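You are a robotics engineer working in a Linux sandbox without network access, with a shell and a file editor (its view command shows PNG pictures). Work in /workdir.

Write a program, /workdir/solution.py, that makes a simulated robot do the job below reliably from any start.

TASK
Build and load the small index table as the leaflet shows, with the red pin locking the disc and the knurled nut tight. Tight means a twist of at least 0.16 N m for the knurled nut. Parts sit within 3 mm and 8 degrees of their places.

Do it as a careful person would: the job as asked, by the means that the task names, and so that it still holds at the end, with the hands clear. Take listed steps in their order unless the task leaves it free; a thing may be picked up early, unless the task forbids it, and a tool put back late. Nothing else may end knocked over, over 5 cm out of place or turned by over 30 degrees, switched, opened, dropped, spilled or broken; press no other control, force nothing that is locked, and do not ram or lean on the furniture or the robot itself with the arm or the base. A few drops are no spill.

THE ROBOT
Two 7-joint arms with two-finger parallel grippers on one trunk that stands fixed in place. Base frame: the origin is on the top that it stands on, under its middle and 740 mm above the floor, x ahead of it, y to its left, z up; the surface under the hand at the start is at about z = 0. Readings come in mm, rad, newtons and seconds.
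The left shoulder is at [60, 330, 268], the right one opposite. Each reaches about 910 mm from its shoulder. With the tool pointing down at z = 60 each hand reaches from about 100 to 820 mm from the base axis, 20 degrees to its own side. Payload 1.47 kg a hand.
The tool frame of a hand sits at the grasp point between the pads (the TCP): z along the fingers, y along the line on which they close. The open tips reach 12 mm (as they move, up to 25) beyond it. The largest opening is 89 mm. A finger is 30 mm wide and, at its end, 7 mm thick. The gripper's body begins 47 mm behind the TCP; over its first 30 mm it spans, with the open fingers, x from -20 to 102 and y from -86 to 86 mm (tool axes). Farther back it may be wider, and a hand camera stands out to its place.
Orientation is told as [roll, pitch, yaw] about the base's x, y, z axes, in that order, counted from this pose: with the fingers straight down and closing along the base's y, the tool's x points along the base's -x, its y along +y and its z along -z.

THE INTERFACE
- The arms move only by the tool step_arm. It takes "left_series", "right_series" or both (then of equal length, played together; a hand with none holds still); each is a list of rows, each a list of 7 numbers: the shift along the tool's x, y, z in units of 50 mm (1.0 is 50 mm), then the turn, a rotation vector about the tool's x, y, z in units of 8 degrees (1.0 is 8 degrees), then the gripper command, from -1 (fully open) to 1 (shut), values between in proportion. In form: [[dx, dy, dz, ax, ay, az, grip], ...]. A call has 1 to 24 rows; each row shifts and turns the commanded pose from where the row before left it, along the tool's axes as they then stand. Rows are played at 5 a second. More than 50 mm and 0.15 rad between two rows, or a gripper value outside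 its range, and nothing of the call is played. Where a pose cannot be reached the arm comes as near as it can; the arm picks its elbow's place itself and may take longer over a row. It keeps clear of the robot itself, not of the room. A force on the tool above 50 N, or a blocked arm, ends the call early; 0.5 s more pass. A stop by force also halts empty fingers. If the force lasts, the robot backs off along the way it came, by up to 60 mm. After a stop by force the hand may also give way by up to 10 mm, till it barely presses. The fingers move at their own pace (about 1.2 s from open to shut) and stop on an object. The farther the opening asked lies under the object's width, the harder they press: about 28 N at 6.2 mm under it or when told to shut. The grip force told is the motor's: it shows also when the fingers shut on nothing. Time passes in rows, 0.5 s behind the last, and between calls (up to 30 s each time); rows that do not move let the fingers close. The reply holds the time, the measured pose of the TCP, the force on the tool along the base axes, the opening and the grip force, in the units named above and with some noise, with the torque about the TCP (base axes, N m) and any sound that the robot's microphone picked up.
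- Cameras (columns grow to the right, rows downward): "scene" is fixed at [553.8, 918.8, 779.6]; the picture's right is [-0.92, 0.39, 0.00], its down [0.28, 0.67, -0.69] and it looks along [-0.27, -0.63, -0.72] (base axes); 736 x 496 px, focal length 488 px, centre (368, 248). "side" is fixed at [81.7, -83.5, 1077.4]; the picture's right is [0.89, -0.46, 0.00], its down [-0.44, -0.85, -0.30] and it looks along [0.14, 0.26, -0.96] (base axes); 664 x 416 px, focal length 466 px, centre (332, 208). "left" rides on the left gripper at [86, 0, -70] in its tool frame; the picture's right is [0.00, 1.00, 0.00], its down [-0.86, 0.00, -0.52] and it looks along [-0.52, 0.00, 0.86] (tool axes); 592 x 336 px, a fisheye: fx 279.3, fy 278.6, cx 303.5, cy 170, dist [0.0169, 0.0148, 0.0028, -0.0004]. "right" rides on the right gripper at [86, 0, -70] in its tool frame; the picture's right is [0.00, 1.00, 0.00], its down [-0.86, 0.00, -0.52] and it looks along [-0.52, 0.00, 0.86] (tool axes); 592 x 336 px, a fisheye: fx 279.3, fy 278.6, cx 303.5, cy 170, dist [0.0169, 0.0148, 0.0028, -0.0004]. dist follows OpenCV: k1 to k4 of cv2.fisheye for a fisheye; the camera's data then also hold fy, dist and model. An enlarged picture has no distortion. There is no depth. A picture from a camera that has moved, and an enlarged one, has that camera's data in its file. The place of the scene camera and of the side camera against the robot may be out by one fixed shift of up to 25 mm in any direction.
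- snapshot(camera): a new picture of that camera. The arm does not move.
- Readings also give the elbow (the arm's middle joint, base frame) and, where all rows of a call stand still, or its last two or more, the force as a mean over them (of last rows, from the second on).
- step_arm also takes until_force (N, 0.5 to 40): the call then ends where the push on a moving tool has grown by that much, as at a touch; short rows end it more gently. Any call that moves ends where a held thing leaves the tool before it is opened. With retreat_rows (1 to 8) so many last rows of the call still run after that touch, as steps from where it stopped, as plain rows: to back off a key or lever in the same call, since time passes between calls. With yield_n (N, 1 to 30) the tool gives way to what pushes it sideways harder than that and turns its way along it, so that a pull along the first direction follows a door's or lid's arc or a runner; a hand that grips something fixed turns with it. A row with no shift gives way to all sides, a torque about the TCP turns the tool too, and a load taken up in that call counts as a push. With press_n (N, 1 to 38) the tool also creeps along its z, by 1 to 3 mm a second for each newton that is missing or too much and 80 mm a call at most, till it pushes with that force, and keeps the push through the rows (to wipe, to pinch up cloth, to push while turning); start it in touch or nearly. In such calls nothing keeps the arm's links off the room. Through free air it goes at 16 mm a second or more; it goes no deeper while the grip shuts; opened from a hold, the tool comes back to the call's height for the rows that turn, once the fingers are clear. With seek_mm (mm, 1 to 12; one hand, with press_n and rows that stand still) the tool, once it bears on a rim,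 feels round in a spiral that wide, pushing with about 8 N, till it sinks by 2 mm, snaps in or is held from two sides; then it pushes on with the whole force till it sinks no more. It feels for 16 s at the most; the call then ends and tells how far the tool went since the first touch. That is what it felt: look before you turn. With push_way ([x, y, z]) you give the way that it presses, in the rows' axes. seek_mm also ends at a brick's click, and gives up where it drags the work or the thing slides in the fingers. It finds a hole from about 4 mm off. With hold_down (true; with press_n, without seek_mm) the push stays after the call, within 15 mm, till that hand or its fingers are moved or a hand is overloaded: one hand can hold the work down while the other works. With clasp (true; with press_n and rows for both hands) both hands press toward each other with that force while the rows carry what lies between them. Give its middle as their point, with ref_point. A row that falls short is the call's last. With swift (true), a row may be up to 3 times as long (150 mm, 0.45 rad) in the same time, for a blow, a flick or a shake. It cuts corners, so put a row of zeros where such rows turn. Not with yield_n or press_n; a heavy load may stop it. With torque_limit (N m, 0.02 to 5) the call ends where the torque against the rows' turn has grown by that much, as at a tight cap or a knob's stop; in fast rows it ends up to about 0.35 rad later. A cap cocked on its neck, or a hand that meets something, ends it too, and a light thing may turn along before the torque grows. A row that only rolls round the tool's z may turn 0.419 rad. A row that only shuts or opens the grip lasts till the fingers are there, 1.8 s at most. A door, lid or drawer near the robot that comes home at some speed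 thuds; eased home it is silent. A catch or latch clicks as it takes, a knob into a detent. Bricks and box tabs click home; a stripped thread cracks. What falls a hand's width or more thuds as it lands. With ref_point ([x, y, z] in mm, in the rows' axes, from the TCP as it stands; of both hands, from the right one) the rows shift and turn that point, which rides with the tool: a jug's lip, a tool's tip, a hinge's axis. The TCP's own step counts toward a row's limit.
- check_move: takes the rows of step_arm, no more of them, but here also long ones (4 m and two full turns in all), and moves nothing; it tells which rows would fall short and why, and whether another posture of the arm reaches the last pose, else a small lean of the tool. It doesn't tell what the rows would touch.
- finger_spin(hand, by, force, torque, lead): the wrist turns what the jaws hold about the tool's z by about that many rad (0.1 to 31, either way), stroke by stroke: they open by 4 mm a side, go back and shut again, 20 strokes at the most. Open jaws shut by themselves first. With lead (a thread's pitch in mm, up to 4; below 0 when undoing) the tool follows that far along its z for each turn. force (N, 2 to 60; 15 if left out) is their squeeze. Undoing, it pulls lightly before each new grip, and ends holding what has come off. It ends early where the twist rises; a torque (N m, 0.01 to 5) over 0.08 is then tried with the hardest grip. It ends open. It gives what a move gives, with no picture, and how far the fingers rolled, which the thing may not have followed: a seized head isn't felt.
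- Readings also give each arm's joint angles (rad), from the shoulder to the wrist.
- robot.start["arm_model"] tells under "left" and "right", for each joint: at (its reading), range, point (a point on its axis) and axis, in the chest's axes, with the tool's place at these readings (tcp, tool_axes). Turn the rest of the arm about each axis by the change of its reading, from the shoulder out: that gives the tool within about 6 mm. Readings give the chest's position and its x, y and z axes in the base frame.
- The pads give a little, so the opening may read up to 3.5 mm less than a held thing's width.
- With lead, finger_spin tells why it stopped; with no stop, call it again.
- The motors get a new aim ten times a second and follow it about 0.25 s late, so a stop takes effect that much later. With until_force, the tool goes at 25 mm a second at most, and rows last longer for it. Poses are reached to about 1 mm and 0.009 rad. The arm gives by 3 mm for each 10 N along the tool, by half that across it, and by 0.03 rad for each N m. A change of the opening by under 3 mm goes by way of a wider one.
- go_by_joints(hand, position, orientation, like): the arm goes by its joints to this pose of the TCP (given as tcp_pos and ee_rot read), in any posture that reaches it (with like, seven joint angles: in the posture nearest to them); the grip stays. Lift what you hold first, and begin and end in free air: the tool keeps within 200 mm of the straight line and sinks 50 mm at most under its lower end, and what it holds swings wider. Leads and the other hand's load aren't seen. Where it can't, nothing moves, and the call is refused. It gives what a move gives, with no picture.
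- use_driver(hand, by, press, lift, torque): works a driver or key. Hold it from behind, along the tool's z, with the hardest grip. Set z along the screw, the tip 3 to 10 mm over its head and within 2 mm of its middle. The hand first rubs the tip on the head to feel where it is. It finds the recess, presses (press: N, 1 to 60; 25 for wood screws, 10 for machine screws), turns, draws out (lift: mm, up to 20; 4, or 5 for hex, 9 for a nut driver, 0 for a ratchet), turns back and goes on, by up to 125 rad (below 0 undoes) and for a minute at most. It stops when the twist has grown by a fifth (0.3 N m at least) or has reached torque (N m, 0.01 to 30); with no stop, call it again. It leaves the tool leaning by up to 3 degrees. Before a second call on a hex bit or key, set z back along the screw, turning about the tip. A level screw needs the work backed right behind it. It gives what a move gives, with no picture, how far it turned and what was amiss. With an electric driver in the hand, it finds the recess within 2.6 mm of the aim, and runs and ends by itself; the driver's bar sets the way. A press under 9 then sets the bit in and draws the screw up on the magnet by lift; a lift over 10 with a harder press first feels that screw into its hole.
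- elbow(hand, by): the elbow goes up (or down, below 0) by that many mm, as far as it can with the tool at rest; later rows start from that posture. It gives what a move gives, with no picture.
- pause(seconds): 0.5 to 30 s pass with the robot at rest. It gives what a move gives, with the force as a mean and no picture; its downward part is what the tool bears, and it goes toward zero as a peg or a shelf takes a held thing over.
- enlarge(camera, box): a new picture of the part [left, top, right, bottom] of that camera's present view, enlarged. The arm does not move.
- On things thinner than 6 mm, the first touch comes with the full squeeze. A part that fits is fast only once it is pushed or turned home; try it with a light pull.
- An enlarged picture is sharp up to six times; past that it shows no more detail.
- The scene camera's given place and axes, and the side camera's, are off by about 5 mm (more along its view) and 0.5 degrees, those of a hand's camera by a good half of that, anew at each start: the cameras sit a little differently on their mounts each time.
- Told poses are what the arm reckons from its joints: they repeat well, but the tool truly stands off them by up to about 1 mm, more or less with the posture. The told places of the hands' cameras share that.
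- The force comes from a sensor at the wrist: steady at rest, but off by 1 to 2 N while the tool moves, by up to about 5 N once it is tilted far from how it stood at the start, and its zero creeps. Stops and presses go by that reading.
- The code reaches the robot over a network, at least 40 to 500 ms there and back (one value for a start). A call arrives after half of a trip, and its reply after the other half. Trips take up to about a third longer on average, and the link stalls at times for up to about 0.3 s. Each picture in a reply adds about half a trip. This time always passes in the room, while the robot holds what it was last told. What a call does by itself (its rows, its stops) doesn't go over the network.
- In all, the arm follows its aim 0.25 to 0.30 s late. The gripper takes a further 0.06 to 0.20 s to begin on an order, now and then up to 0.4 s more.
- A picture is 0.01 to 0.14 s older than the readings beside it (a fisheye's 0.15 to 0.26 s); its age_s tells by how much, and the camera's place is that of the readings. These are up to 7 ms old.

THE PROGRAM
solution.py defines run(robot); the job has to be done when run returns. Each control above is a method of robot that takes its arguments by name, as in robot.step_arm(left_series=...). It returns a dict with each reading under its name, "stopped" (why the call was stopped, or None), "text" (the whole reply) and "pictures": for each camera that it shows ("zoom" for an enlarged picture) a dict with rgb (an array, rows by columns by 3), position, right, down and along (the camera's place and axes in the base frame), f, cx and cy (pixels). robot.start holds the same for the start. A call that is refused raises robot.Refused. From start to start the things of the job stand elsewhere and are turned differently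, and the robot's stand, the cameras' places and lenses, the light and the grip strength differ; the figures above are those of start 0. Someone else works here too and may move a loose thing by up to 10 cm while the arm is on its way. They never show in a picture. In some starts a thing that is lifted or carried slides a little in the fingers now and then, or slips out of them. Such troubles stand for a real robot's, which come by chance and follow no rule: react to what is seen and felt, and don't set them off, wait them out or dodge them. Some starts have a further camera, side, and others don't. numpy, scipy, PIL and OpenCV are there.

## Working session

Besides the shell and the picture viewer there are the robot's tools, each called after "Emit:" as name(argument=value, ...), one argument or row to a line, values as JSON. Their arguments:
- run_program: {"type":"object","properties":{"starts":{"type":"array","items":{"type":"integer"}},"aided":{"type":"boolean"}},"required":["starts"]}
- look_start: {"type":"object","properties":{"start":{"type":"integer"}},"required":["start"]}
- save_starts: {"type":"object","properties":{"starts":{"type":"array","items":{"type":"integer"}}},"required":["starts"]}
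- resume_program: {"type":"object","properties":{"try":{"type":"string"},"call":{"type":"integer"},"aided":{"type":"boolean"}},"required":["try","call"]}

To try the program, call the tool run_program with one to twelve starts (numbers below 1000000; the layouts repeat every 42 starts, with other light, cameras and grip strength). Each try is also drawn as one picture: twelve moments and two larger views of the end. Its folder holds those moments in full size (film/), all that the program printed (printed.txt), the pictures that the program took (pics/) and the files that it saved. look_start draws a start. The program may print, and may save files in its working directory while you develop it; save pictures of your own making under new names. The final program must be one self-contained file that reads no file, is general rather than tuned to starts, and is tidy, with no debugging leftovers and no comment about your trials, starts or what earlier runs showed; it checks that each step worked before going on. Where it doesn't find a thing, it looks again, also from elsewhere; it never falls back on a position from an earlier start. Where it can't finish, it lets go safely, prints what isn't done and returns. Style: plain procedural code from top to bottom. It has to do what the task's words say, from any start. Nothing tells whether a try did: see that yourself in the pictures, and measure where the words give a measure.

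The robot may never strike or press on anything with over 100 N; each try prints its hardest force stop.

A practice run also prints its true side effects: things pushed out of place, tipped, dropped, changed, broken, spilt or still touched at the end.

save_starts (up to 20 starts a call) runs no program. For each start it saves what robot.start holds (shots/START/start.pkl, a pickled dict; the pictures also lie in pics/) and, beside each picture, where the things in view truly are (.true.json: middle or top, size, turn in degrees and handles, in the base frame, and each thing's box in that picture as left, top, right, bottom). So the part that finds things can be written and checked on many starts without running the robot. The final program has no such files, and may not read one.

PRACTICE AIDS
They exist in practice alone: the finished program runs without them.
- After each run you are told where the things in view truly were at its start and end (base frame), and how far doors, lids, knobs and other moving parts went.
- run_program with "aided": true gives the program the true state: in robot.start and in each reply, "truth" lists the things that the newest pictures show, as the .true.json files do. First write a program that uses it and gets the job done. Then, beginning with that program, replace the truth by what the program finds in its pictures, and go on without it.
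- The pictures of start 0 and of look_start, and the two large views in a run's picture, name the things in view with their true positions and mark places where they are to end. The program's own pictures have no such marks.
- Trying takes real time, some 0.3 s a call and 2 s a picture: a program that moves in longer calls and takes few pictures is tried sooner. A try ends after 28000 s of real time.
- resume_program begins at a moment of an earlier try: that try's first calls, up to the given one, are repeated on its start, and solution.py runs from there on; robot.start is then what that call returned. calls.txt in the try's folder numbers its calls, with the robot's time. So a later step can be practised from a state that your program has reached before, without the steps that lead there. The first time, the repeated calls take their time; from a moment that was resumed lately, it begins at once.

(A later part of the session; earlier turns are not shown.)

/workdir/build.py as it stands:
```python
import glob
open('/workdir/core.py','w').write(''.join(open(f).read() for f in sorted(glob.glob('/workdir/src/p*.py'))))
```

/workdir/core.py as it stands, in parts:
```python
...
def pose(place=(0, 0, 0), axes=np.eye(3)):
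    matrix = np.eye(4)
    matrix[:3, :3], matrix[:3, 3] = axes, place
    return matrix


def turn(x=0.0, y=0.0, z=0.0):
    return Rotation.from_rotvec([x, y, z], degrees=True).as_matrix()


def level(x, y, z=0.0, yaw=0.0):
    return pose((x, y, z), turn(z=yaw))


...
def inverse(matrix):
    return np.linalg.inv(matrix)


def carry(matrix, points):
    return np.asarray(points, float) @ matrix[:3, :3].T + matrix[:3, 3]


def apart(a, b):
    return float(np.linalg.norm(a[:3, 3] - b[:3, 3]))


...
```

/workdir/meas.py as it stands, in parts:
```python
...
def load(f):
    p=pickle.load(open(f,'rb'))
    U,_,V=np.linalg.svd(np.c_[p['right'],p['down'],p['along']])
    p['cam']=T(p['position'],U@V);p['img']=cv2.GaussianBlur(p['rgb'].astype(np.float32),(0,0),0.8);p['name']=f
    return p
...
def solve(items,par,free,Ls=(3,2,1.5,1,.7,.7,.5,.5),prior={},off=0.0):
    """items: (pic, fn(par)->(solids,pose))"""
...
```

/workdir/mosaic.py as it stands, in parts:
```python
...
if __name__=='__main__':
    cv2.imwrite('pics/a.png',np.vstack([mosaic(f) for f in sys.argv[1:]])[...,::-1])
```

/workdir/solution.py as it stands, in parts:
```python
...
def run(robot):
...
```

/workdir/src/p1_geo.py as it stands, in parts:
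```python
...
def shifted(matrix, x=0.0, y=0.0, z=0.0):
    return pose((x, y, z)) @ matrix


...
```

View /workdir/runs/013_start0/film.png

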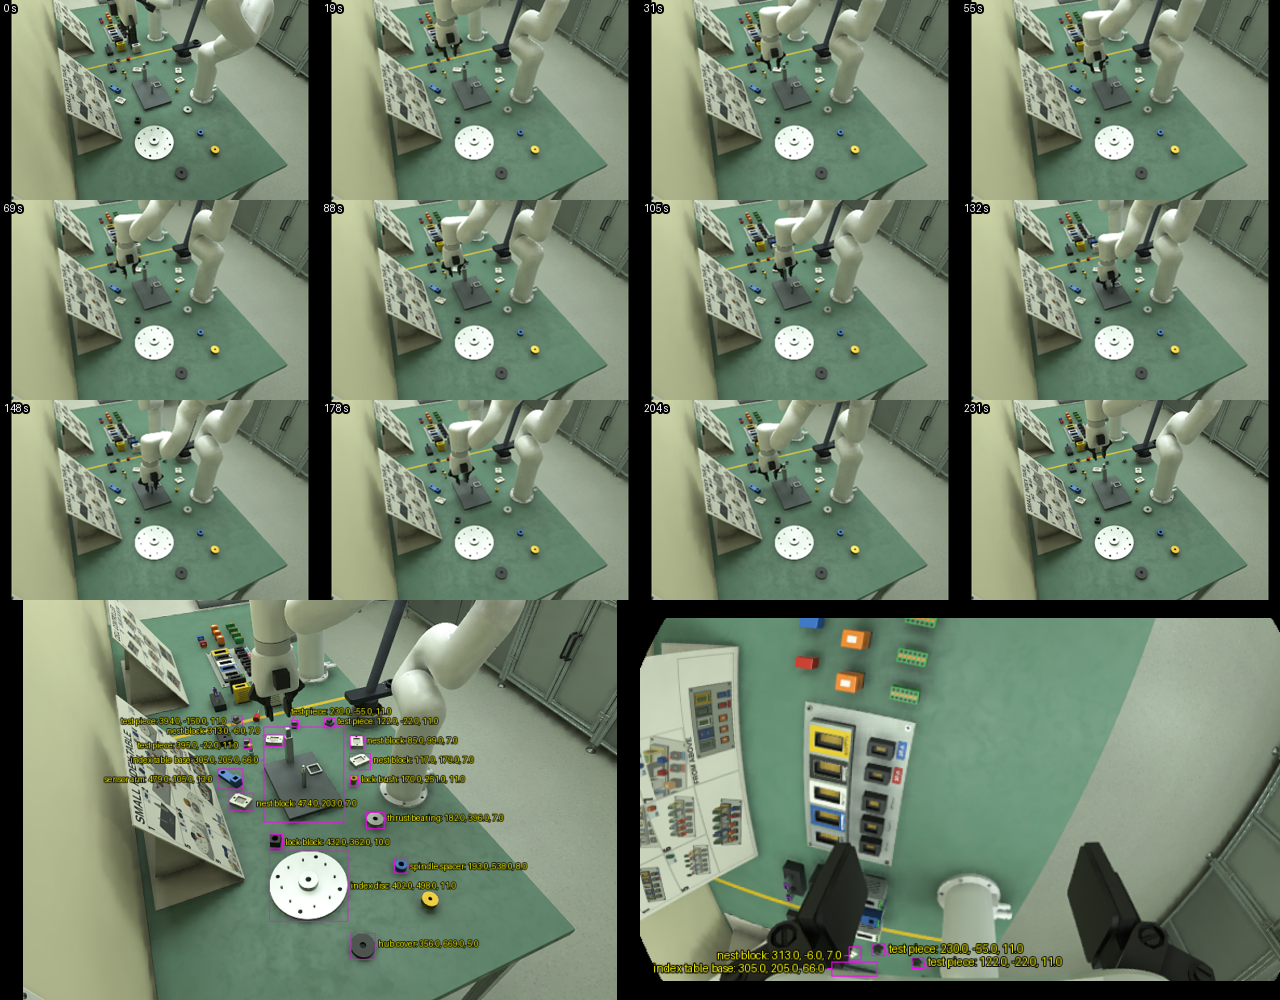

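```bash
cd /workdir && cat > src/p2_parts.py <<'E'

# ------------------------------------------------------------------ the parts

def box(length, width, bottom, top, x=0.0, y=0.0, edges="tbv", solid=True):
    """An upright prism. edges names those that show: top, bottom, vertical."""
    return SimpleNamespace(round=False, half=np.array([length, width]) / 2, bottom=bottom, top=top,
                           middle=np.array([x, y], float), edges=edges, solid=solid)


def rod(diameter, bottom, top, x=0.0, y=0.0, edges="tbv", solid=True):
    shape = box(diameter, diameter, bottom, top, x, y, edges, solid)
    shape.round = True
    return shape


def hole(diameter, top, x=0.0, y=0.0):
    return rod(diameter, top, top, x, y, "t", False)


def pocket(length, width, top, x=0.0, y=0.0):
    return box(length, width, top, top, x, y, "t", False)


SPINDLE, SOCKET, POST = (-20.0, 0.0), (29.5, -49.5), (92.0, 0.0)
LOCK_HOLES = [(a * 49.5, b * 49.5) for a in (-1, 1) for b in (-1, 1)]
DOWELS = [p for a in (-1, 1) for b in (-1, 1) for p in ((a * 56, b * 19), (a * 19, b * 56))]

# Each part stands on its own origin, the way up that it is fitted.
SHAPES = {
    "base": [box(218, 148, 0, 15, edges="t"), box(35.4, 35.4, 15, 22.8, *SOCKET, edges="tb"),
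             pocket(27.5, 27.5, 22.8, *SOCKET), rod(11.9, 15, 72.8, *SPINDLE),
             rod(7.8, 73, 89, *SPINDLE, edges="v"), hole(5.9, 91, *SPINDLE),
             box(19.3, 19.3, 15, 105, *POST), box(12, 12, 105, 130.2, *POST, edges="tv")],
    "block": [box(26, 26, 0, 20), hole(15.8, 20)],
    "bearing": [rod(41.4, 0, 14, edges="tb"), hole(12.7, 14)],
    "bush": [rod(21, 14.5, 22), hole(8.65, 22), rod(14, 0, 14.5, edges="bv")],
    "spacer": [rod(28, 0, 16), hole(12.7, 16)],
    "disc": [rod(170, 0, 8, edges="t"), rod(43, 8, 22, edges="tb"), hole(12.6, 22)]
            + [hole(9.3, 8, *p) for p in LOCK_HOLES] + [rod(5, 8, 16.5, *p, edges="bv") for p in DOWELS],
    "pin": [rod(8, 2, 24, edges="bv"), hole(4.5, 0), rod(16, 24, 31, edges="bv"),
            rod(22, 34, 48.2), rod(18, 48.2, 50.2, edges="t")],
    "cover": [rod(48, 0, 9), hole(12.7, 9)],
    "nut": [rod(34, 6.5, 21.5), hole(8.5, 21.5), rod(20, 0, 6.5, edges="")],
    "nest": [box(50, 36, 0, 13, edges="tb"), pocket(26, 20, 13), hole(5.9, 13, 19), hole(5.9, 13, -19)],
    "piece": [box(25.2, 18.8, 0, 8), box(11.2, 15.5, 8, 22)],
    "arm": [box(80, 24, 0, 13, edges="tb"), box(24, 24, 13, 25, 28, edges="t"),
            pocket(12.8, 12.8, 25, 28), hole(13.6, 13, -28.5)],
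    "sensor": [rod(12, 0, 17, edges="bv"), rod(18, 17, 22, edges=""), rod(12, 22, 36.3, edges="v"),
               rod(14, 36.3, 47), rod(11.7, 47, 48.5, edges="t")],
    "holder": [box(80, 40, 0, 19, edges="tb")],
}

# count; colour and a spot that shows it; the turn after which it looks the same (0: any)
LOOKS = {
    "base": (1, "white", (29.5, -65.2, 23), 360),
    "disc": (1, "pale", (14, 0, 22), 90),
    "block": (1, "dark", (10.5, 0, 20), 90),
    "bearing": (1, "grey", (14, 0, 14), 0),
    "bush": (1, "yellow", (7.3, 0, 22), 0),
    "spacer": (1, "blue", (10, 0, 16), 0),
    "pin": (1, "red", (0, 0, 41), 0),
    "cover": (1, "dark", (15, 0, 9), 0),
    "nut": (1, "yellow", (10, 0, 21.5), 0),
    "nest": (4, "white", (0, 14, 13), 180),
    "piece": (4, "grey", (0, 0, 22), 180),
    "arm": (1, "blue", (-5, 0, 13), 360),
    "sensor": (1, "yellow", (0, 0, 48.5), 0),
}

E
cat > src/p3_see.py <<'E'

# ------------------------------------------------------------------ seeing

def outline(shapes, eye):
    """Points on the edges of a model that may show from the eye, and the edges' directions."""
    points, ways = [], []

    def add(x, y, z, way):
        points.append(np.column_stack(np.broadcast_arrays(x, y, z)))
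        ways.append(np.broadcast_to(way, points[-1].shape))

    for s in shapes:
        (x, y), (a, b) = s.middle, s.half
        for z in [z for z, mark in ((s.top, "t"), (s.bottom, "b")) if mark in s.edges]:
            if s.round:
                t = np.linspace(0, 2 * np.pi, int(np.clip(a * 3 + 8, 12, 60)), endpoint=False)
                add(x + a * np.cos(t), y + a * np.sin(t), z, np.column_stack([-np.sin(t), np.cos(t), 0 * t]))
                continue
            along, across = (np.linspace(-0.76, 0.76, int(np.clip(h, 6, 20))) * h for h in (a, b))
            for side in (-1, 1):
                add(x + along, y + side * b, z, [1.0, 0, 0])
                add(x + side * a, y + across, z, [0, 1.0, 0])
        if "v" in s.edges:
            tall = s.top - s.bottom
            z = s.bottom + tall * np.linspace(0.2, 0.8, int(np.clip(tall / 2.2, 3, 16)))
            corners = [(x + i * a, y + j * b) for i in (-1, 1) for j in (-1, 1)]
            if s.round:
                toward = eye[:2] - s.middle
                t = np.arctan2(toward[1], toward[0]) + np.array([-1, 1]) * np.arccos(a / max(a, np.hypot(*toward)))
                corners = zip(x + a * np.cos(t), y + a * np.sin(t))
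            for cx, cy in corners:
                add(cx, cy, z, [0, 0, 1.0])
    return np.vstack(points), np.vstack(ways)


def blocked(shapes, points, eye, inset=0.4):
    """Which sight lines from the points to the eye pass through the solids."""
    ray = eye - points
    ray = np.where(abs(ray) < 1e-9, 1e-9, ray)
    hit = np.zeros(len(points), bool)
    for s in [s for s in shapes if s.solid]:
        a, b = (s.bottom + inset - points[:, 2]) / ray[:, 2], (s.top - inset - points[:, 2]) / ray[:, 2]
        enter, leave = np.maximum(np.minimum(a, b), 0), np.minimum(np.maximum(a, b), 1)
        offset, half = points[:, :2] - s.middle, s.half - inset
        if s.round:
            square, mixed = (ray[:, :2] ** 2).sum(1), (offset * ray[:, :2]).sum(1)
            root = np.sqrt(np.maximum(mixed ** 2 - square * ((offset ** 2).sum(1) - half[0] ** 2), 0))
            a, b = (-mixed - root) / square, (-mixed + root) / square
        else:
            u, v = (-half - offset) / ray[:, :2], (half - offset) / ray[:, :2]
            a, b = np.minimum(u, v).max(1), np.maximum(u, v).min(1)
        hit |= np.minimum(leave, b) > np.maximum(enter, a)
    return hit


def project(view, points):
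    local = carry(inverse(view.camera), points)
    return local[:, :2] / np.maximum(local[:, 2:], 1) * view.focal + view.centre


def unproject(view, pixels, height=0.0):
    rays = np.column_stack([(pixels - view.centre) / view.focal, np.ones(len(pixels))]) @ view.camera[:3, :3].T
    return view.camera[:3, 3] + rays * ((height - view.camera[2, 3]) / np.minimum(rays[:, 2:], -1e-3))


def sample(image, pixels):
    """The image's values at the pixels, which come in an array of any shape."""
    flat = np.clip(np.round(pixels).astype(int), 0, [image.shape[1] - 1, image.shape[0] - 1])
    return image[flat[..., 1], flat[..., 0]]


def in_frame(view, pixels, border=4):
    return (pixels > border).all(-1) & (pixels < np.array(view.image.shape[1::-1]) - 1 - border).all(-1)


def shown_edges(view, kind, place, screens=()):
    """The model's edge points that the view shows: in the room, in pixels, and their normals."""
    eye = view.camera[:3, 3]
    local_eye = carry(inverse(place), eye)
    points, ways = outline(SHAPES[kind], local_eye)
    free = ~blocked(SHAPES[kind], points, local_eye)
    points, ways = carry(place, points[free]), ways[free] @ place[:3, :3].T
    free = np.ones(len(points), bool)
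    for shapes, frame in screens:
        free &= ~blocked(shapes, carry(inverse(frame), points), carry(inverse(frame), eye), -0.3)
    points, ways = points[free], ways[free]
    pixels = project(view, points)
    along = project(view, points + 0.1 * ways) - pixels
    along /= np.maximum(np.linalg.norm(along, axis=1, keepdims=True), 1e-9)
    return points, pixels, np.column_stack([-along[:, 1], along[:, 0]])


def match_edges(view, kind, place, screens, span):
    """For each edge point in view: its place, how far off the picture has it, the way to there, its contrast."""
    points, pixels, normals = shown_edges(view, kind, place, screens)
    keep = in_frame(view, pixels)
    points, pixels, normals = points[keep], pixels[keep], normals[keep]
    if len(points) < 12:
        return np.zeros((0, 3)), np.zeros(0), np.zeros((0, 3)), np.zeros(0)
    scale = carry(inverse(view.camera), points)[:, 2] / view.focal
    span = max(2.0, span / np.median(scale))
    steps = np.arange(-int(span) - 3, int(span) + 4)
    profile = 0
    for aside in (-1.5, 0, 1.5):
        line = pixels[:, None] + normals[:, None] * steps[:, None] + aside * (normals[:, ::-1] * [-1, 1])[:, None]
        line = line.astype(np.float32)
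        profile = profile + cv2.remap(view.image, line[..., 0], line[..., 1], cv2.INTER_LINEAR,
                                      borderMode=cv2.BORDER_REPLICATE) / 3
    slope = np.linalg.norm(profile[:, 2:] - profile[:, :-2], axis=2) / 2
    before, here, after, steps = slope[:, :-2], slope[:, 1:-1], slope[:, 2:], steps[2:-2]
    merit = np.sqrt(here) * ((here >= before) & (here > after)) * np.exp(-(steps / span) ** 2)
    best = np.arange(len(points)), merit.argmax(1)
    peak = 0.5 * (before[best] - after[best]) / np.minimum(before[best] - 2 * here[best] + after[best], -1e-6)
    offsets = (steps[best[1]] + np.clip(peak, -1, 1)) * scale
    ways = np.column_stack([normals, -(normals * (pixels - view.centre)).sum(1) / view.focal])
    return points, offsets, ways @ view.camera[:3, :3].T, here[best] * (merit[best] > 0)


def twist_rows(points, ways, frame):
    """How a small shift and turn in the frame move the points along the ways."""
    points, ways = carry(inverse(frame), points), ways @ frame[:3, :3]
    return np.hstack([ways, np.radians(np.cross(points, ways))])


def robust_step(rows, offsets, spread, drift, span):
    """The least-squares step, heeding outliers little, with the unknowns held within their spreads."""
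    pull, step = 0.3 / np.asarray(spread, float) ** 2, np.zeros(rows.shape[1])
    for _ in range(6):
        weight = 1 / (1 + ((rows @ step - offsets) / (0.35 * span)) ** 2)
        step = np.linalg.solve(rows.T @ (rows * weight[:, None]) + np.diag(pull),
                               rows.T @ (weight * offsets) - pull * drift)
    return step


def twisted(frame, step):
    return frame @ pose(step[:3], turn(*step[3:])) @ inverse(frame)


def fit(view, kind, place, spread, screens=(), spans=(2.5, 1.8, 1.2, 0.8, 0.6, 0.5), frame=None):
    """Moves the model onto the picture's edges; gives its pose and the share of its edges found.

    spread tells how far it may shift along and turn about the frame's axes (the room's, if none)."""
    frame = pose(place[:3, 3]) if frame is None else frame
    drift = np.zeros(6)
    for span in spans:
        points, offsets, ways, contrast = match_edges(view, kind, place, screens, span)
        good = contrast > 1.5
        if good.sum() < 10:
            return place, 0.0
        step = robust_step(twist_rows(points[good], ways[good], frame), offsets[good], spread, drift, span)
        place, drift = twisted(frame, step) @ place, drift + step
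    return place, support(view, kind, place, screens)


def support(view, kind, place, screens=()):
    points, offsets, _, contrast = match_edges(view, kind, place, screens, 0.6)
    if not len(points):
        return 0.0
    tolerance = max(0.7, 1.1 * apart(view.camera, place) / view.focal)
    return float(np.mean((abs(offsets) < tolerance) * np.clip((contrast - 0.7) / 2.0, 0, 1)))

E
python3 build.py; cat > col.py <<'E'
import pickle,json,glob
from core import *
NM={'index table base':'base','thrust bearing':'bearing','spindle spacer':'spacer','lock block':'block','lock bush':'bush','index disc':'disc','hub cover':'cover','nest block':'nest','test piece':'piece','sensor arm':'arm'}
def truth(k):
    T={}
    for f in glob.glob(f'/workdir/shots/{k}/pics/*.true.json'):
        for t in json.load(open(f))['things']: T[tuple(t['centre'])]=(NM[t['name']],level(*t['centre'][:2],0,t['yaw']))
    return list(T.values())
def survey_of(k):
    V=pickle.load(open(sorted(glob.glob(f'/workdir/runs/01[12]_start{k}/survey.pkl'))[0],'rb'))
    for v in V: v.image=v.image.astype(np.float32)
    return V
KS=(0,1,3,4,5,7,9,10,12,15,17)
if __name__=='__main__':
  np.set_printoptions(precision=2,suppress=True,linewidth=200)
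  C={};S={}
  for k in KS:
    V=survey_of(k);tb=[]
    for v in V:
        px=v.image[::4,::4].reshape(-1,3);g=(px[:,1]-px[:,0])/(px[:,1]+5);t=np.median(px[(g>.2)&(px[:,1]>px[:,2])],0);tb.append(t)
        for kind,P in truth(k):
            if not in_frame(v,project(v,P[None,:3,3]),40)[0]: continue
            P2,s=fit(v,kind,P,[5,5,.01,.01,.01,2],spans=(6,5,4,3,2,1.5,1,1));S.setdefault(kind,[]).append((s,apart(P,P2)))
            c=sample(v.image,project(v,carry(P2,[LOOKS[kind][2]])))[0];C.setdefault(kind,[]).append(c/t*[.62,1,.76])
    tb=np.array(tb);print(k,tb[:8].mean(0).round(),tb[8:].mean(0).round(),(tb[:,0]/tb[:,1]).std().round(3),tb[:,1].min(),tb[:,1].max())
  for kind in C:
    c=np.array(C[kind]);s=np.array(S[kind]);f=np.c_[c[:,1],c[:,0]/c[:,1],c[:,2]/c[:,1]]
    print(kind,len(c),'g,r/g,b/g',*np.percentile(f,[4,50,96],axis=0).T,'supp',np.percentile(s[:,0],[4,25,50,96]),'d',np.percentile(s[:,1],[50,96]))
E
time python3 col.py
```

```text
0 [ 89. 124.  98.] [101. 136. 109.] 0.017 112.0 161.0
1 [ 79. 105.  85.] [105. 140. 118.] 0.013 88.0 172.0
3 [ 78. 105.  80.] [102. 133. 103.] 0.016 76.5 151.0
4 [ 83. 109.  84.] [ 99. 134. 108.] 0.012 99.0 163.0
5 [ 87. 120.  98.] [112. 150. 125.] 0.015 107.0 172.0
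7 [ 83. 108.  81.] [ 88. 113.  81.] 0.009 98.0 133.0
9 [nan nan nan] [ 89. 120. 100.] nan nan nan
10 [ 76. 103.  77.] [108. 146. 114.] 0.014 98.0 168.0
12 [ 74. 100.  77.] [ 86. 117.  92.] 0.011 91.0 128.0
15 [nan nan nan] [104. 138. 110.] nan nan nan
17 [nan nan nan] [111. 144. 110.] nan nan nan
cover 21 g,r/g,b/g [0.34 0.5  0.65] [0.78 0.8  0.82] [0.84 0.87 0.9 ] supp [0.71 0.83 0.88 0.95] d [3.31 8.59]
bearing 20 g,r/g,b/g [0.87 1.42 2.4 ] [0.78 0.81 0.83] [0.78 0.86 0.97] supp [0.82 0.84 0.86 0.92] d [2.84 5.05]
spacer 19 g,r/g,b/g [0.63 0.82 1.32] [0.53 0.56 0.6 ] [1.2  1.39 1.43] supp [0.38 0.73 0.9  0.96] d [2.54 4.47]
disc 24 g,r/g,b/g [1.15 1.58 2.51] [0.8  0.82 0.86] [0.81 0.87 0.96] supp [0.66 0.84 0.91 0.95] d [2.11 8.56]
base 20 g,r/g,b/g [0.68 1.65 2.16] [0.78 0.8  0.85] [0.84 0.91 0.96] supp [0.7  0.84 0.87 0.92] d [2.83 4.97]
bush 21 g,r/g,b/g [0.45 0.97 2.38] [0.65 1.04 1.1 ] [0.21 0.28 0.73] supp [0.38 0.75 0.8  0.96] d [2.91 4.41]
nest 73 g,r/g,b/g [1.37 1.81 2.11] [0.8  0.82 0.85] [0.81 0.84 0.89] supp [0.8  0.82 0.9  1.  ] d [2.62 4.57]
block 20 g,r/g,b/g [0.27 0.45 0.71] [0.74 0.8  0.85] [0.8  0.87 0.9 ] supp [0.49 0.76 0.86 0.99] d [2.73 5.47]
piece 78 g,r/g,b/g [0.68 1.05 1.55] [0.76 0.79 0.81] [0.78 0.85 0.9 ] supp [0.66 0.77 0.84 0.97] d [2.18 5.07]
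arm 15 g,r/g,b/g [0.73 0.93 1.27] [0.54 0.56 0.58] [1.29 1.38 1.4 ] supp [0.74 0.86 0.88 0.98] d [2.2  3.98]
numpy/_core/fromnumeric.py:3860: RuntimeWarning: Mean of empty slice.
  return _methods._mean(a, axis=axis, dtype=dtype,
numpy/_core/_methods.py:136: RuntimeWarning: invalid value encountered in divide
  ret = um.true_divide(

real	0m5.351s
user	0m4.905s
sys	0m0.265s
```

```bash
cd /workdir && python3 - <<'E'
s=open('src/p2_parts.py').read()
s=s[:s.index('# count; colour')]
s=s.replace('''    "holder": [box(80, 40, 0, 19, edges="tb")],
}
''','''    "socket": [box(35.4, 35.4, 15, 22.8, edges="tb"), pocket(27.5, 27.5, 22.8)],
    "wheel": [rod(170, 0, 8, edges="t"), rod(43, 8, 22, edges="tb"), hole(12.6, 22)],
}
COUNT = dict(base=1, disc=1, block=1, bearing=1, bush=1, spacer=1, pin=1, cover=1, nut=1, nest=4, piece=4,
             arm=1, sensor=1)
''')
s+='''UPRIGHT = np.eye(4)


def on_side(height):
    return pose((0, 0, height), turn(y=90))


# How parts lie on the bench: model, pose, the turn after which it looks the same, a colour and where it shows.
RESTS = [
    ("socket", UPRIGHT, 90, "white", (0, 15.7, 23)),
    ("wheel", UPRIGHT, 0, "grey", (14, 0, 22)),
    ("block", UPRIGHT, 90, "dark", (10.5, 0, 20)),
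    ("bearing", UPRIGHT, 0, "grey", (14, 0, 14)),
    ("bush", UPRIGHT, 0, "yellow", (7.3, 0, 22)),
    ("spacer", UPRIGHT, 0, "blue", (10, 0, 16)),
    ("pin", on_side(11), 360, "red", (0, 0, 41)),
    ("cover", UPRIGHT, 0, "dark", (15, 0, 9)),
    ("nut", UPRIGHT, 0, "yellow", (10, 0, 21.5)),
    ("nest", UPRIGHT, 180, "white", (0, 14, 13)),
    ("piece", UPRIGHT, 180, "grey", (0, 0, 22)),
    ("arm", UPRIGHT, 360, "blue", (-5, 0, 13)),
    ("sensor", UPRIGHT, 0, "yellow", (0, 0, 48.5)),
]


def hull_points(shapes, spacing=5.0):
    """Points spread over the surfaces of the solids."""
    points = []
    for s in [s for s in shapes if s.solid]:
        spans = (*zip(-s.half, s.half), (s.bottom, s.top))
        grid = np.stack(np.meshgrid(*(np.linspace(a, b, int(np.ceil((b - a) / spacing)) + 1) for a, b in spans)), -1)
        skin = np.ones(grid.shape[:3], bool)
        skin[1:-1, 1:-1, 1:-1] = False
        grid = grid[skin]
        if s.round:
            grid[:, :2] *= (abs(grid[:, :2]).max(1) / np.maximum(np.hypot(grid[:, 0], grid[:, 1]), 1e-9))[:, None]
        points.append(grid + [*s.middle, 0])
    return np.vstack(points)


HULL = {kind: hull_points(shapes) for kind, shapes in SHAPES.items()}
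MIDDLE = {kind: (points.min(0) + points.max(0)) / 2 for kind, points in HULL.items()}
RADIUS = {kind: float(np.linalg.norm(HULL[kind] - MIDDLE[kind], axis=1).max()) for kind in HULL}


def middle(kind, place):
    return carry(place, MIDDLE[kind])

'''
open('src/p2_parts.py','w').write(s)
E
cat > src/p3b_find.py <<'E'

def colour_masks(view):
    """Sorts the pixels by their colour as measured against the green of the bench."""
    logs = np.log(view.image + 4)
    tint = np.dstack([logs[..., 0] - logs[..., 1], logs[..., 2] - logs[..., 1], logs[..., 1]])
    few = tint[::4, ::4].reshape(-1, 3)
    green = few[(few[:, 0] < -0.16) & (few[:, 1] < -0.05) & (few[:, 1] > -0.42) & (few[:, 2] > 3.7)]
    bench = np.median(green, axis=0) if len(green) > 200 else np.array([-0.3, -0.24, 4.8])
    red, blue, light = np.moveaxis(tint - bench, 2, 0)
    plain = (red > 0.12) & (red < 0.42) & (blue > -0.04) & (blue < 0.32)
    return dict(bench=(red < 0.12) & (red > -0.3) & (abs(blue) < 0.13) & (light > -0.75) & (light < 0.6),
                white=plain & (light > 0.1), grey=plain & (light > -0.65),
                dark=(red > 0.05) & (red < 0.42) & (abs(blue - 0.1) < 0.25) & (light < -0.15),
                yellow=(red > 0.3) & (red < 0.85) & (blue < -0.35), blue=(blue > 0.35) & (red < 0.15), red=red > 0.85)


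def edge_maps(view):
    """Where the picture has edges, one map for each of eight directions."""
    dx, dy = (cv2.Sobel(view.image, cv2.CV_32F, *order, scale=0.125) for order in ((1, 0), (0, 1)))
    xx, yy, xy = (dx * dx).sum(2), (dy * dy).sum(2), (dx * dy).sum(2)
    angle, slope = 0.5 * np.arctan2(2 * xy, xx - yy), np.sqrt(xx + yy)
    rows, columns = np.indices(slope.shape, np.float32)
    for side in (-1, 1):
        beside = cv2.remap(np.sqrt(xx + yy), columns + side * np.cos(angle), rows + side * np.sin(angle),
                           cv2.INTER_LINEAR)
        slope = slope * (slope >= beside)
    strength = np.clip((slope - 1) / 4, 0, 1)
    maps = [strength * np.clip(np.cos(2 * (angle - k * np.pi / 8)) * 2.5 - 1.2, 0, 1) for k in range(8)]
    return np.array([cv2.GaussianBlur(cv2.dilate(m.astype(np.float32), np.ones((3, 3))), (0, 0), 0.7) for m in maps])


def likely_places(view, maps, seeds, kind, rest, period, spot):
    """Slides the model's edges over the seed pixels; gives the best scores with their poses."""
    found = []
    patches = ndimage.label(seeds, np.ones((3, 3)))[1 - 1][::2, ::2]
    rows, columns = np.nonzero(patches)
    groups = patches[rows, columns] * 100 + rows // 50 * 10 + columns // 50
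    mark = carry(rest, spot)
    size = maps.shape[1:]
    for group in np.unique(groups):
        pixels = 2 * np.column_stack([columns, rows])[groups == group]
        if len(pixels) < 4:
            continue
        anchor = unproject(view, pixels.mean(0)[None], mark[2])[0]
        for yaw in np.arange(0, max(period, 1), 6 if kind == "arm" else 10):
            place = level(anchor[0], anchor[1], 0, yaw) @ shifted(rest, -mark[0], -mark[1])
            _, edge, normals = shown_edges(view, kind, place)
            way = np.round(np.arctan2(normals[:, 1], normals[:, 0]) * 8 / np.pi).astype(int) % 8
            at = pixels[:, None] + np.round(edge - pixels.mean(0)).astype(int)
            scores = maps[way, np.clip(at[..., 1], 0, size[0] - 1), np.clip(at[..., 0], 0, size[1] - 1)].mean(1)
            if scores.max() > 0.3:
                there = unproject(view, pixels[None, scores.argmax()], mark[2])[0]
                found.append((scores.max(), shifted(place, *(there - anchor))))
    best = []
    for _, place in sorted(found, key=lambda entry: -entry[0]):
        if len(best) < 8 and all(apart(place, other) > 8 for other in best):
            best.append(place)
    return best


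def rim_pixels(view, kind, place, gap):
    """Pixels just outside the model's silhouette."""
    corners = cv2.convexHull(project(view, carry(place, HULL[kind])).astype(np.float32))[:, 0]
    lengths = np.r_[0, np.cumsum(np.linalg.norm(np.roll(corners, -1, 0) - corners, axis=1))]
    along = np.linspace(0, lengths[-1], 40, endpoint=False)
    rim = np.column_stack([np.interp(along, lengths[:-1], corners[:, k], period=lengths[-1]) for k in (0, 1)])
    outward = rim - corners.mean(0)
    return rim + outward / np.linalg.norm(outward, axis=1, keepdims=True) * gap


def on_bench(view, kind, place, spans, screens=()):
    """Fits a thing that can only slide and turn on the bench."""
    return fit(view, kind, place, [8, 8, 0.01, 0.01, 0.01, 8], screens, spans, pose(middle(kind, place)))


def detect(view, kinds):
    """The things of these kinds that lie in the view, as (score, kind, pose)."""
    masks, maps = colour_masks(view), edge_maps(view)
    pixel = view.camera[2, 3] / view.focal
    inland = ndimage.distance_transform_edt(~masks["bench"]) * pixel
    spans = np.array([3, 2.2, 1.6, 1.2, 1.0]) * pixel
    found = []
    for model, rest, period, colour, spot in RESTS:
        kind = {"socket": "base", "wheel": "disc"}.get(model, model)
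        if kind not in kinds:
            continue
        seeds = masks[colour] & (inland < RADIUS[model] + 15)
        for place in likely_places(view, maps, seeds, model, rest, period, spot):
            place, score = on_bench(view, model, place, spans)
            if score < 0.5 or not sample(masks[colour], project(view, carry(place, [spot])))[0]:
                continue
            if kind != model:
                offset, yaws = (SOCKET, range(0, 360, 90)) if kind == "base" else ((0, 0), range(0, 90, 6))
                turned = [place @ level(0, 0, 0, yaw) @ level(-offset[0], -offset[1]) for yaw in yaws]
                place, score = max((on_bench(view, kind, t, np.r_[6, 5, 4, spans]) for t in turned),
                                   key=lambda result: result[1])
            rim = rim_pixels(view, kind, place, 4 / pixel)
            inside = in_frame(view, rim)
            if inside.mean() > (0.5 if kind != model else 0.8):
                free = sample(masks["bench"] | masks["yellow"], rim[inside]).mean()
                found.append((score * min(1, 0.45 + 0.65 * free) * (0.8 + 0.2 * inside.mean()), kind, place))
    return [entry for entry in found if entry[0] > 0.5]


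def best_guesses(found):
    """Keeps, of several readings of one thing, the best."""
    kept = []
    for score, kind, place in sorted(found, key=lambda entry: (entry[1] not in ("base", "disc"), -entry[0])):
        here = middle(kind, place)[:2]
        if all(np.linalg.norm(here - middle(k, p)[:2]) > 0.55 * (RADIUS[kind] + RADIUS[k]) for _, k, p in kept):
            kept.append((score, kind, place))
    return sorted(kept, key=lambda entry: -entry[0])

E
sed -i 's/\[1 - 1\]/[0]/' src/p3b_find.py; python3 build.py; cat > det.py <<'E'
import sys,time
from col import *
for k in map(int,sys.argv[1:]):
    V=survey_of(k);t=time.time();F=[]
    for v in V: F+=detect(v,COUNT)
    G=best_guesses(F);T=truth(k);out=[]
    for kind in COUNT:
        g=[e for e in G if e[1]==kind];s=kind+':'
        for i,(sc,_,P) in enumerate(g):
            tt=[apart(P,Q) for kk,Q in T if kk==kind]
            s+=(' |' if i==COUNT[kind] else ' ')+f'{sc:.2f}'+('' if not tt else '' if min(tt)<8 else f'!({P[0,3]:.0f},{P[1,3]:.0f})')
        out.append(s+(' MISSING' if len(g)<COUNT[kind] else ''))
    print(k,f'{time.time()-t:.0f}s','; '.join(out))
    pickle.dump(G,open(f'pics/g{k}.pkl','wb'))
E
OMP_NUM_THREADS=1 python3 det.py 0 1 3 4 5 & OMP_NUM_THREADS=1 python3 det.py 7 9 10 12 15 17; wait
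```

```text
0 57s base: 0.84; disc: 0.97; block: 1.00; bearing: 0.91; bush: 0.93; spacer: 0.91; pin: 0.75; cover: 0.90 |0.52!(450,-108); nut: 0.89 |0.54; nest: 1.00 1.00 0.97 0.92 |0.59!(253,-201); piece: 0.94 0.88 0.87 0.76 |0.57!(88,379); arm: 0.98 |0.51!(242,-262); sensor: 0.81 |0.56
1 47s base: 0.83; disc: 0.86; block: 0.95 |0.52!(444,-213); bearing: 0.91; bush: 0.82 |0.57!(322,-345); spacer: 0.89; pin: 0.68; cover: 0.96; nut: 0.85 |0.56; nest: 0.90 0.89 0.89 0.85; piece: 0.89 0.84 0.78 0.76 |0.51!(21,292); arm: 0.90; sensor: 0.82 |0.65 0.55 0.54
3 44s base: MISSING; disc: 0.95; block: 0.92; bearing: 0.86; bush: 1.00; spacer: 0.93; pin: 0.67; cover: 0.94 |0.53!(450,-353); nut: 0.92; nest: 1.00 0.95 0.91 0.87 |0.55!(249,-446); piece: 0.85 0.82 0.82 0.77 |0.50!(22,291); arm: 0.84 |0.51!(238,-508); sensor: 0.76 |0.63
4 57s base: 0.79; disc: 0.93; block: 0.99 |0.61!(240,-458) 0.56!(445,-218) 0.54!(298,-369) 0.52!(436,-352); bearing: 0.89; bush: 0.77 |0.59!(245,-252); spacer: 0.93; pin: 0.80; cover: 0.89 |0.54!(353,-421); nut: 0.91 |0.56; nest: 0.99 0.91 0.90 0.84 |0.59!(250,-422) 0.55!(541,316) 0.52!(261,-308); piece: 0.98 0.87 0.84 0.83 |0.52!(230,-484) 0.51!(89,-386) 0.50!(315,169); arm: 0.84; sensor: 0.76 |0.57 0.55 0.53 0.52 0.50
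5 61s base: 0.84; disc: 0.87; block: 0.99; bearing: 0.91; bush: 0.89 |0.73!(180,-538) 0.57!(186,-488) 0.56!(198,-539) 0.51!(337,-442); spacer: 0.97 |0.57!(337,-512); pin: 0.69; cover: 0.92 |0.60!(379,-36) 0.55!(378,2); nut: 0.91 |0.55; nest: 1.00 0.94 0.93 0.91 |0.53!(486,310); piece: 1.00 0.97 0.95 0.92 |0.58!(87,377) 0.52!(334,-381); arm: 0.88; sensor: 0.89 |0.65 0.61 0.52
7 46s base: 0.92; disc: 0.97; block: 0.93!(213,227); bearing: 0.92; bush: 0.81; spacer: 0.95 |0.53!(429,-114); pin: 0.64; cover: 0.94!(330,454); nut: 0.91; nest: 0.92 0.91!(444,-5) 0.89 0.89 |0.57!(249,-525); piece: 0.94 0.91!(502,-111) 0.84 0.75; arm: 0.98; sensor: 0.83 |0.59 0.54
9 46s base: MISSING; disc: 0.89; block: 0.86; bearing: 0.84; bush: 0.72 |0.57!(322,-564) 0.52!(361,-548); spacer: 0.96; pin: 0.67; cover: 0.80; nut: 0.92; nest: 1.00 0.90 0.90 0.80 |0.53!(255,-501); piece: 0.97 0.96 0.90 0.69 |0.53!(22,291); arm: 0.94; sensor: 0.89 |0.53 0.51 0.51
10 51s base: 0.83; disc: 0.88; block: 0.87; bearing: 0.86; bush: 0.88; spacer: 0.92; pin: 0.67; cover: 0.77 |0.51!(453,-102); nut: 0.93; nest: 1.00 0.91 0.89 0.80; piece: 0.92 0.92 0.85 0.84 |0.53!(23,293); arm: 0.92; sensor: 0.84 |0.60
12 56s base: 0.83; disc: 0.91; block: 0.99; bearing: 0.94; bush: 0.85; spacer: 0.97; pin: 0.65; cover: 0.94 |0.53!(451,-101); nut: 1.00; nest: 1.00 0.95 0.91 0.82 |0.52!(551,393); piece: 0.99 0.87 0.78 0.66; arm: 0.88; sensor: 0.77 |0.59
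15 44s base: 0.72; disc: 0.69; block: 0.98; bearing: 0.81; bush: 0.89 |0.56!(317,-560); spacer: 0.66; pin: 0.70; cover: 0.90; nut: 0.72; nest: 0.93 0.91 0.90 0.89 |0.58!(254,-497); piece: 0.97 0.97 0.86 0.83 |0.53!(24,288); arm: 0.88; sensor: 0.95 |0.60 0.54 0.52 0.51
17 40s base: 0.76; disc: 0.90!(325,86); block: 0.91!(413,274) |0.55!(444,-462); bearing: 0.90; bush: 0.86!(168,170) |0.57!(321,-617); spacer: 0.87!(318,339); pin: 0.67; cover: 0.91!(199,353); nut: 1.00 |0.53; nest: 1.00 0.95 0.90 0.80; piece: 0.89 0.85 0.82 0.80 |0.57!(10,290); arm: 0.98; sensor: 0.60 |0.59 0.53 0.52
```

```bash
cd /workdir && cat > viz.py <<'E'
from col import *
def draw(v,kind,P,screens=(),zoom=None,size=300):
    im=np.clip(v.image,0,255).astype(np.uint8);_,u,_=shown_edges(v,kind,P,screens);s=1;o=np.zeros(2)
    if zoom:
        c=project(v,middle(kind,P)[None])[0];h=int(zoom*RADIUS[kind]*v.focal/apart(v.camera,P));o=c.round()-h
        im=cv2.getRectSubPix(im,(2*h+1,2*h+1),tuple(float(x) for x in c.round()))
    s=size/im.shape[0];im=cv2.resize(im,(size,size),interpolation=cv2.INTER_CUBIC if s>1 else cv2.INTER_AREA)
    for p in (u-o+.5)*s-.5: cv2.circle(im,tuple(int(round(x*16)) for x in np.clip(p,-1e4,1e4)),14,(255,0,255),-1,cv2.LINE_AA,4)
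    return im
def sheet(ims,out,cols=5):
    ims=list(ims)
    while len(ims)%cols: ims.append(ims[0]*0)
    cv2.imwrite(out,np.vstack([np.hstack(ims[i:i+cols]) for i in range(0,len(ims),cols)])[...,::-1])
E
cat > t.py <<'E'
from viz import *
ims=[]
def show(k,kind,P):
    for v in survey_of(k):
        if in_frame(v,project(v,middle(kind,P)[None]),20)[0]:
            Q,s=on_bench(v,kind,P,(6,4,3,2,1.5,1,1));i=draw(v,kind,Q,zoom=1.5,size=260);cv2.putText(i,f'{k} {kind} {s:.2f}',(3,15),0,.5,(255,255,0));ims.append(i)
for k in (3,9): show(k,'base',[P for kk,P in truth(k) if kk=='base'][0])
for k,kind in((17,'sensor'),(7,'pin'),(12,'pin'),(15,'spacer'),(15,'disc'),(1,'sensor')):
    show(k,kind,[P for _,kk,P in pickle.load(open(f'pics/g{k}.pkl','rb')) if kk==kind][0])
sheet(ims,'pics/a.png',6)
import cProfile,pstats
v=survey_of(0)[5];cProfile.run('detect(v,COUNT)','pics/prof');pstats.Stats('pics/prof').sort_stats('cumtime').print_stats(9)
E
python3 t.py | tail -14 | cut -c1-150
```

```text
   List reduced from 218 to 9 due to restriction <9>

   ncalls  tottime  percall  cumtime  percall filename:lineno(function)
        1    0.000    0.000    8.161    8.161 {built-in method builtins.exec}
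        1    0.000    0.000    8.161    8.161 <string>:1(<module>)
        1    0.005    0.005    8.161    8.161 /workdir/core.py:434(detect)
       13    1.949    0.150    4.807    0.370 /workdir/core.py:390(likely_places)
     3498    0.151    0.000    4.394    0.001 /workdir/core.py:273(shown_edges)
      133    0.001    0.000    3.262    0.025 /workdir/core.py:429(on_bench)
      133    0.020    0.000    3.259    0.025 /workdir/core.py:336(fit)
     3498    0.360    0.000    3.192    0.001 /workdir/core.py:201(outline)
     1017    0.418    0.000    2.895    0.003 /workdir/core.py:290(match_edges)
```

View /workdir/pics/a.png

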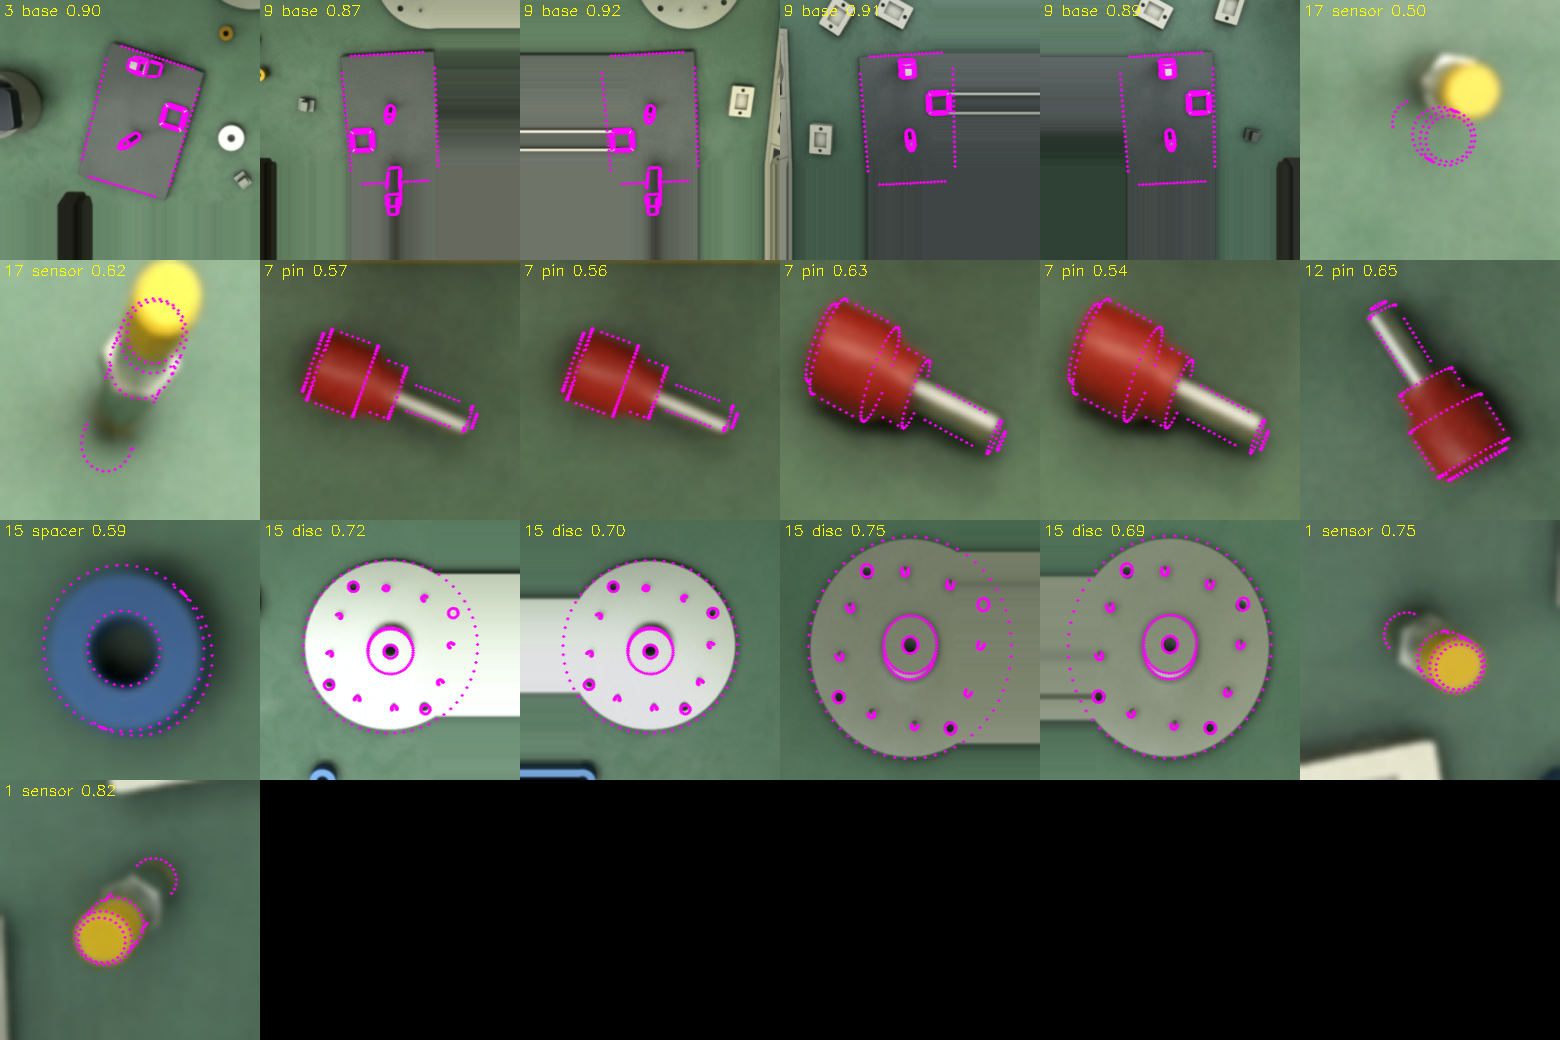

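```bash
cd /workdir && cat > t.py <<'E'
from viz import *
ims=[]
def crop(im,c,h,size=480):
    return cv2.resize(cv2.getRectSubPix(np.clip(im,0,255).astype(np.uint8),(2*h+1,2*h+1),tuple(map(float,c))),(size,size),interpolation=cv2.INTER_CUBIC)
def marks(i,pr,c,h):
    for P,col in [((x,y,z),(255,0,255) if z==0 else (255,255,0)) for x in(-50,0,50) for y in(-50,0,50) for z in(0,100)]:
        u=(pr(np.array([P],float))[0]-c+h+.5)*480/(2*h+1);cv2.circle(i,tuple(int(a) for a in u),2,col,-1)
    return i
for k in (0,3,9):
    s=pickle.load(open(f'shots/{k}/start.pkl','rb'))['pictures']
    for n in('scene','side'):
        if n not in s: continue
        p=s[n];v=SimpleNamespace(camera=pose(p['position'],np.c_[p['right'],p['down'],p['along']]),focal=p['f'],centre=np.array([p['cx'],p['cy']]))
        c=project(v,np.array([[0,0,90.]]))[0];h=int(170*p['f']/np.linalg.norm(p['position']))
        ims.append(marks(crop(np.asarray(p['rgb'])**.7*5.2,c,h),lambda P:project(v,P),c,h))
sheet(ims[:6],'pics/a.png',3)
E
python3 t.py
```

```text
(no output)
```

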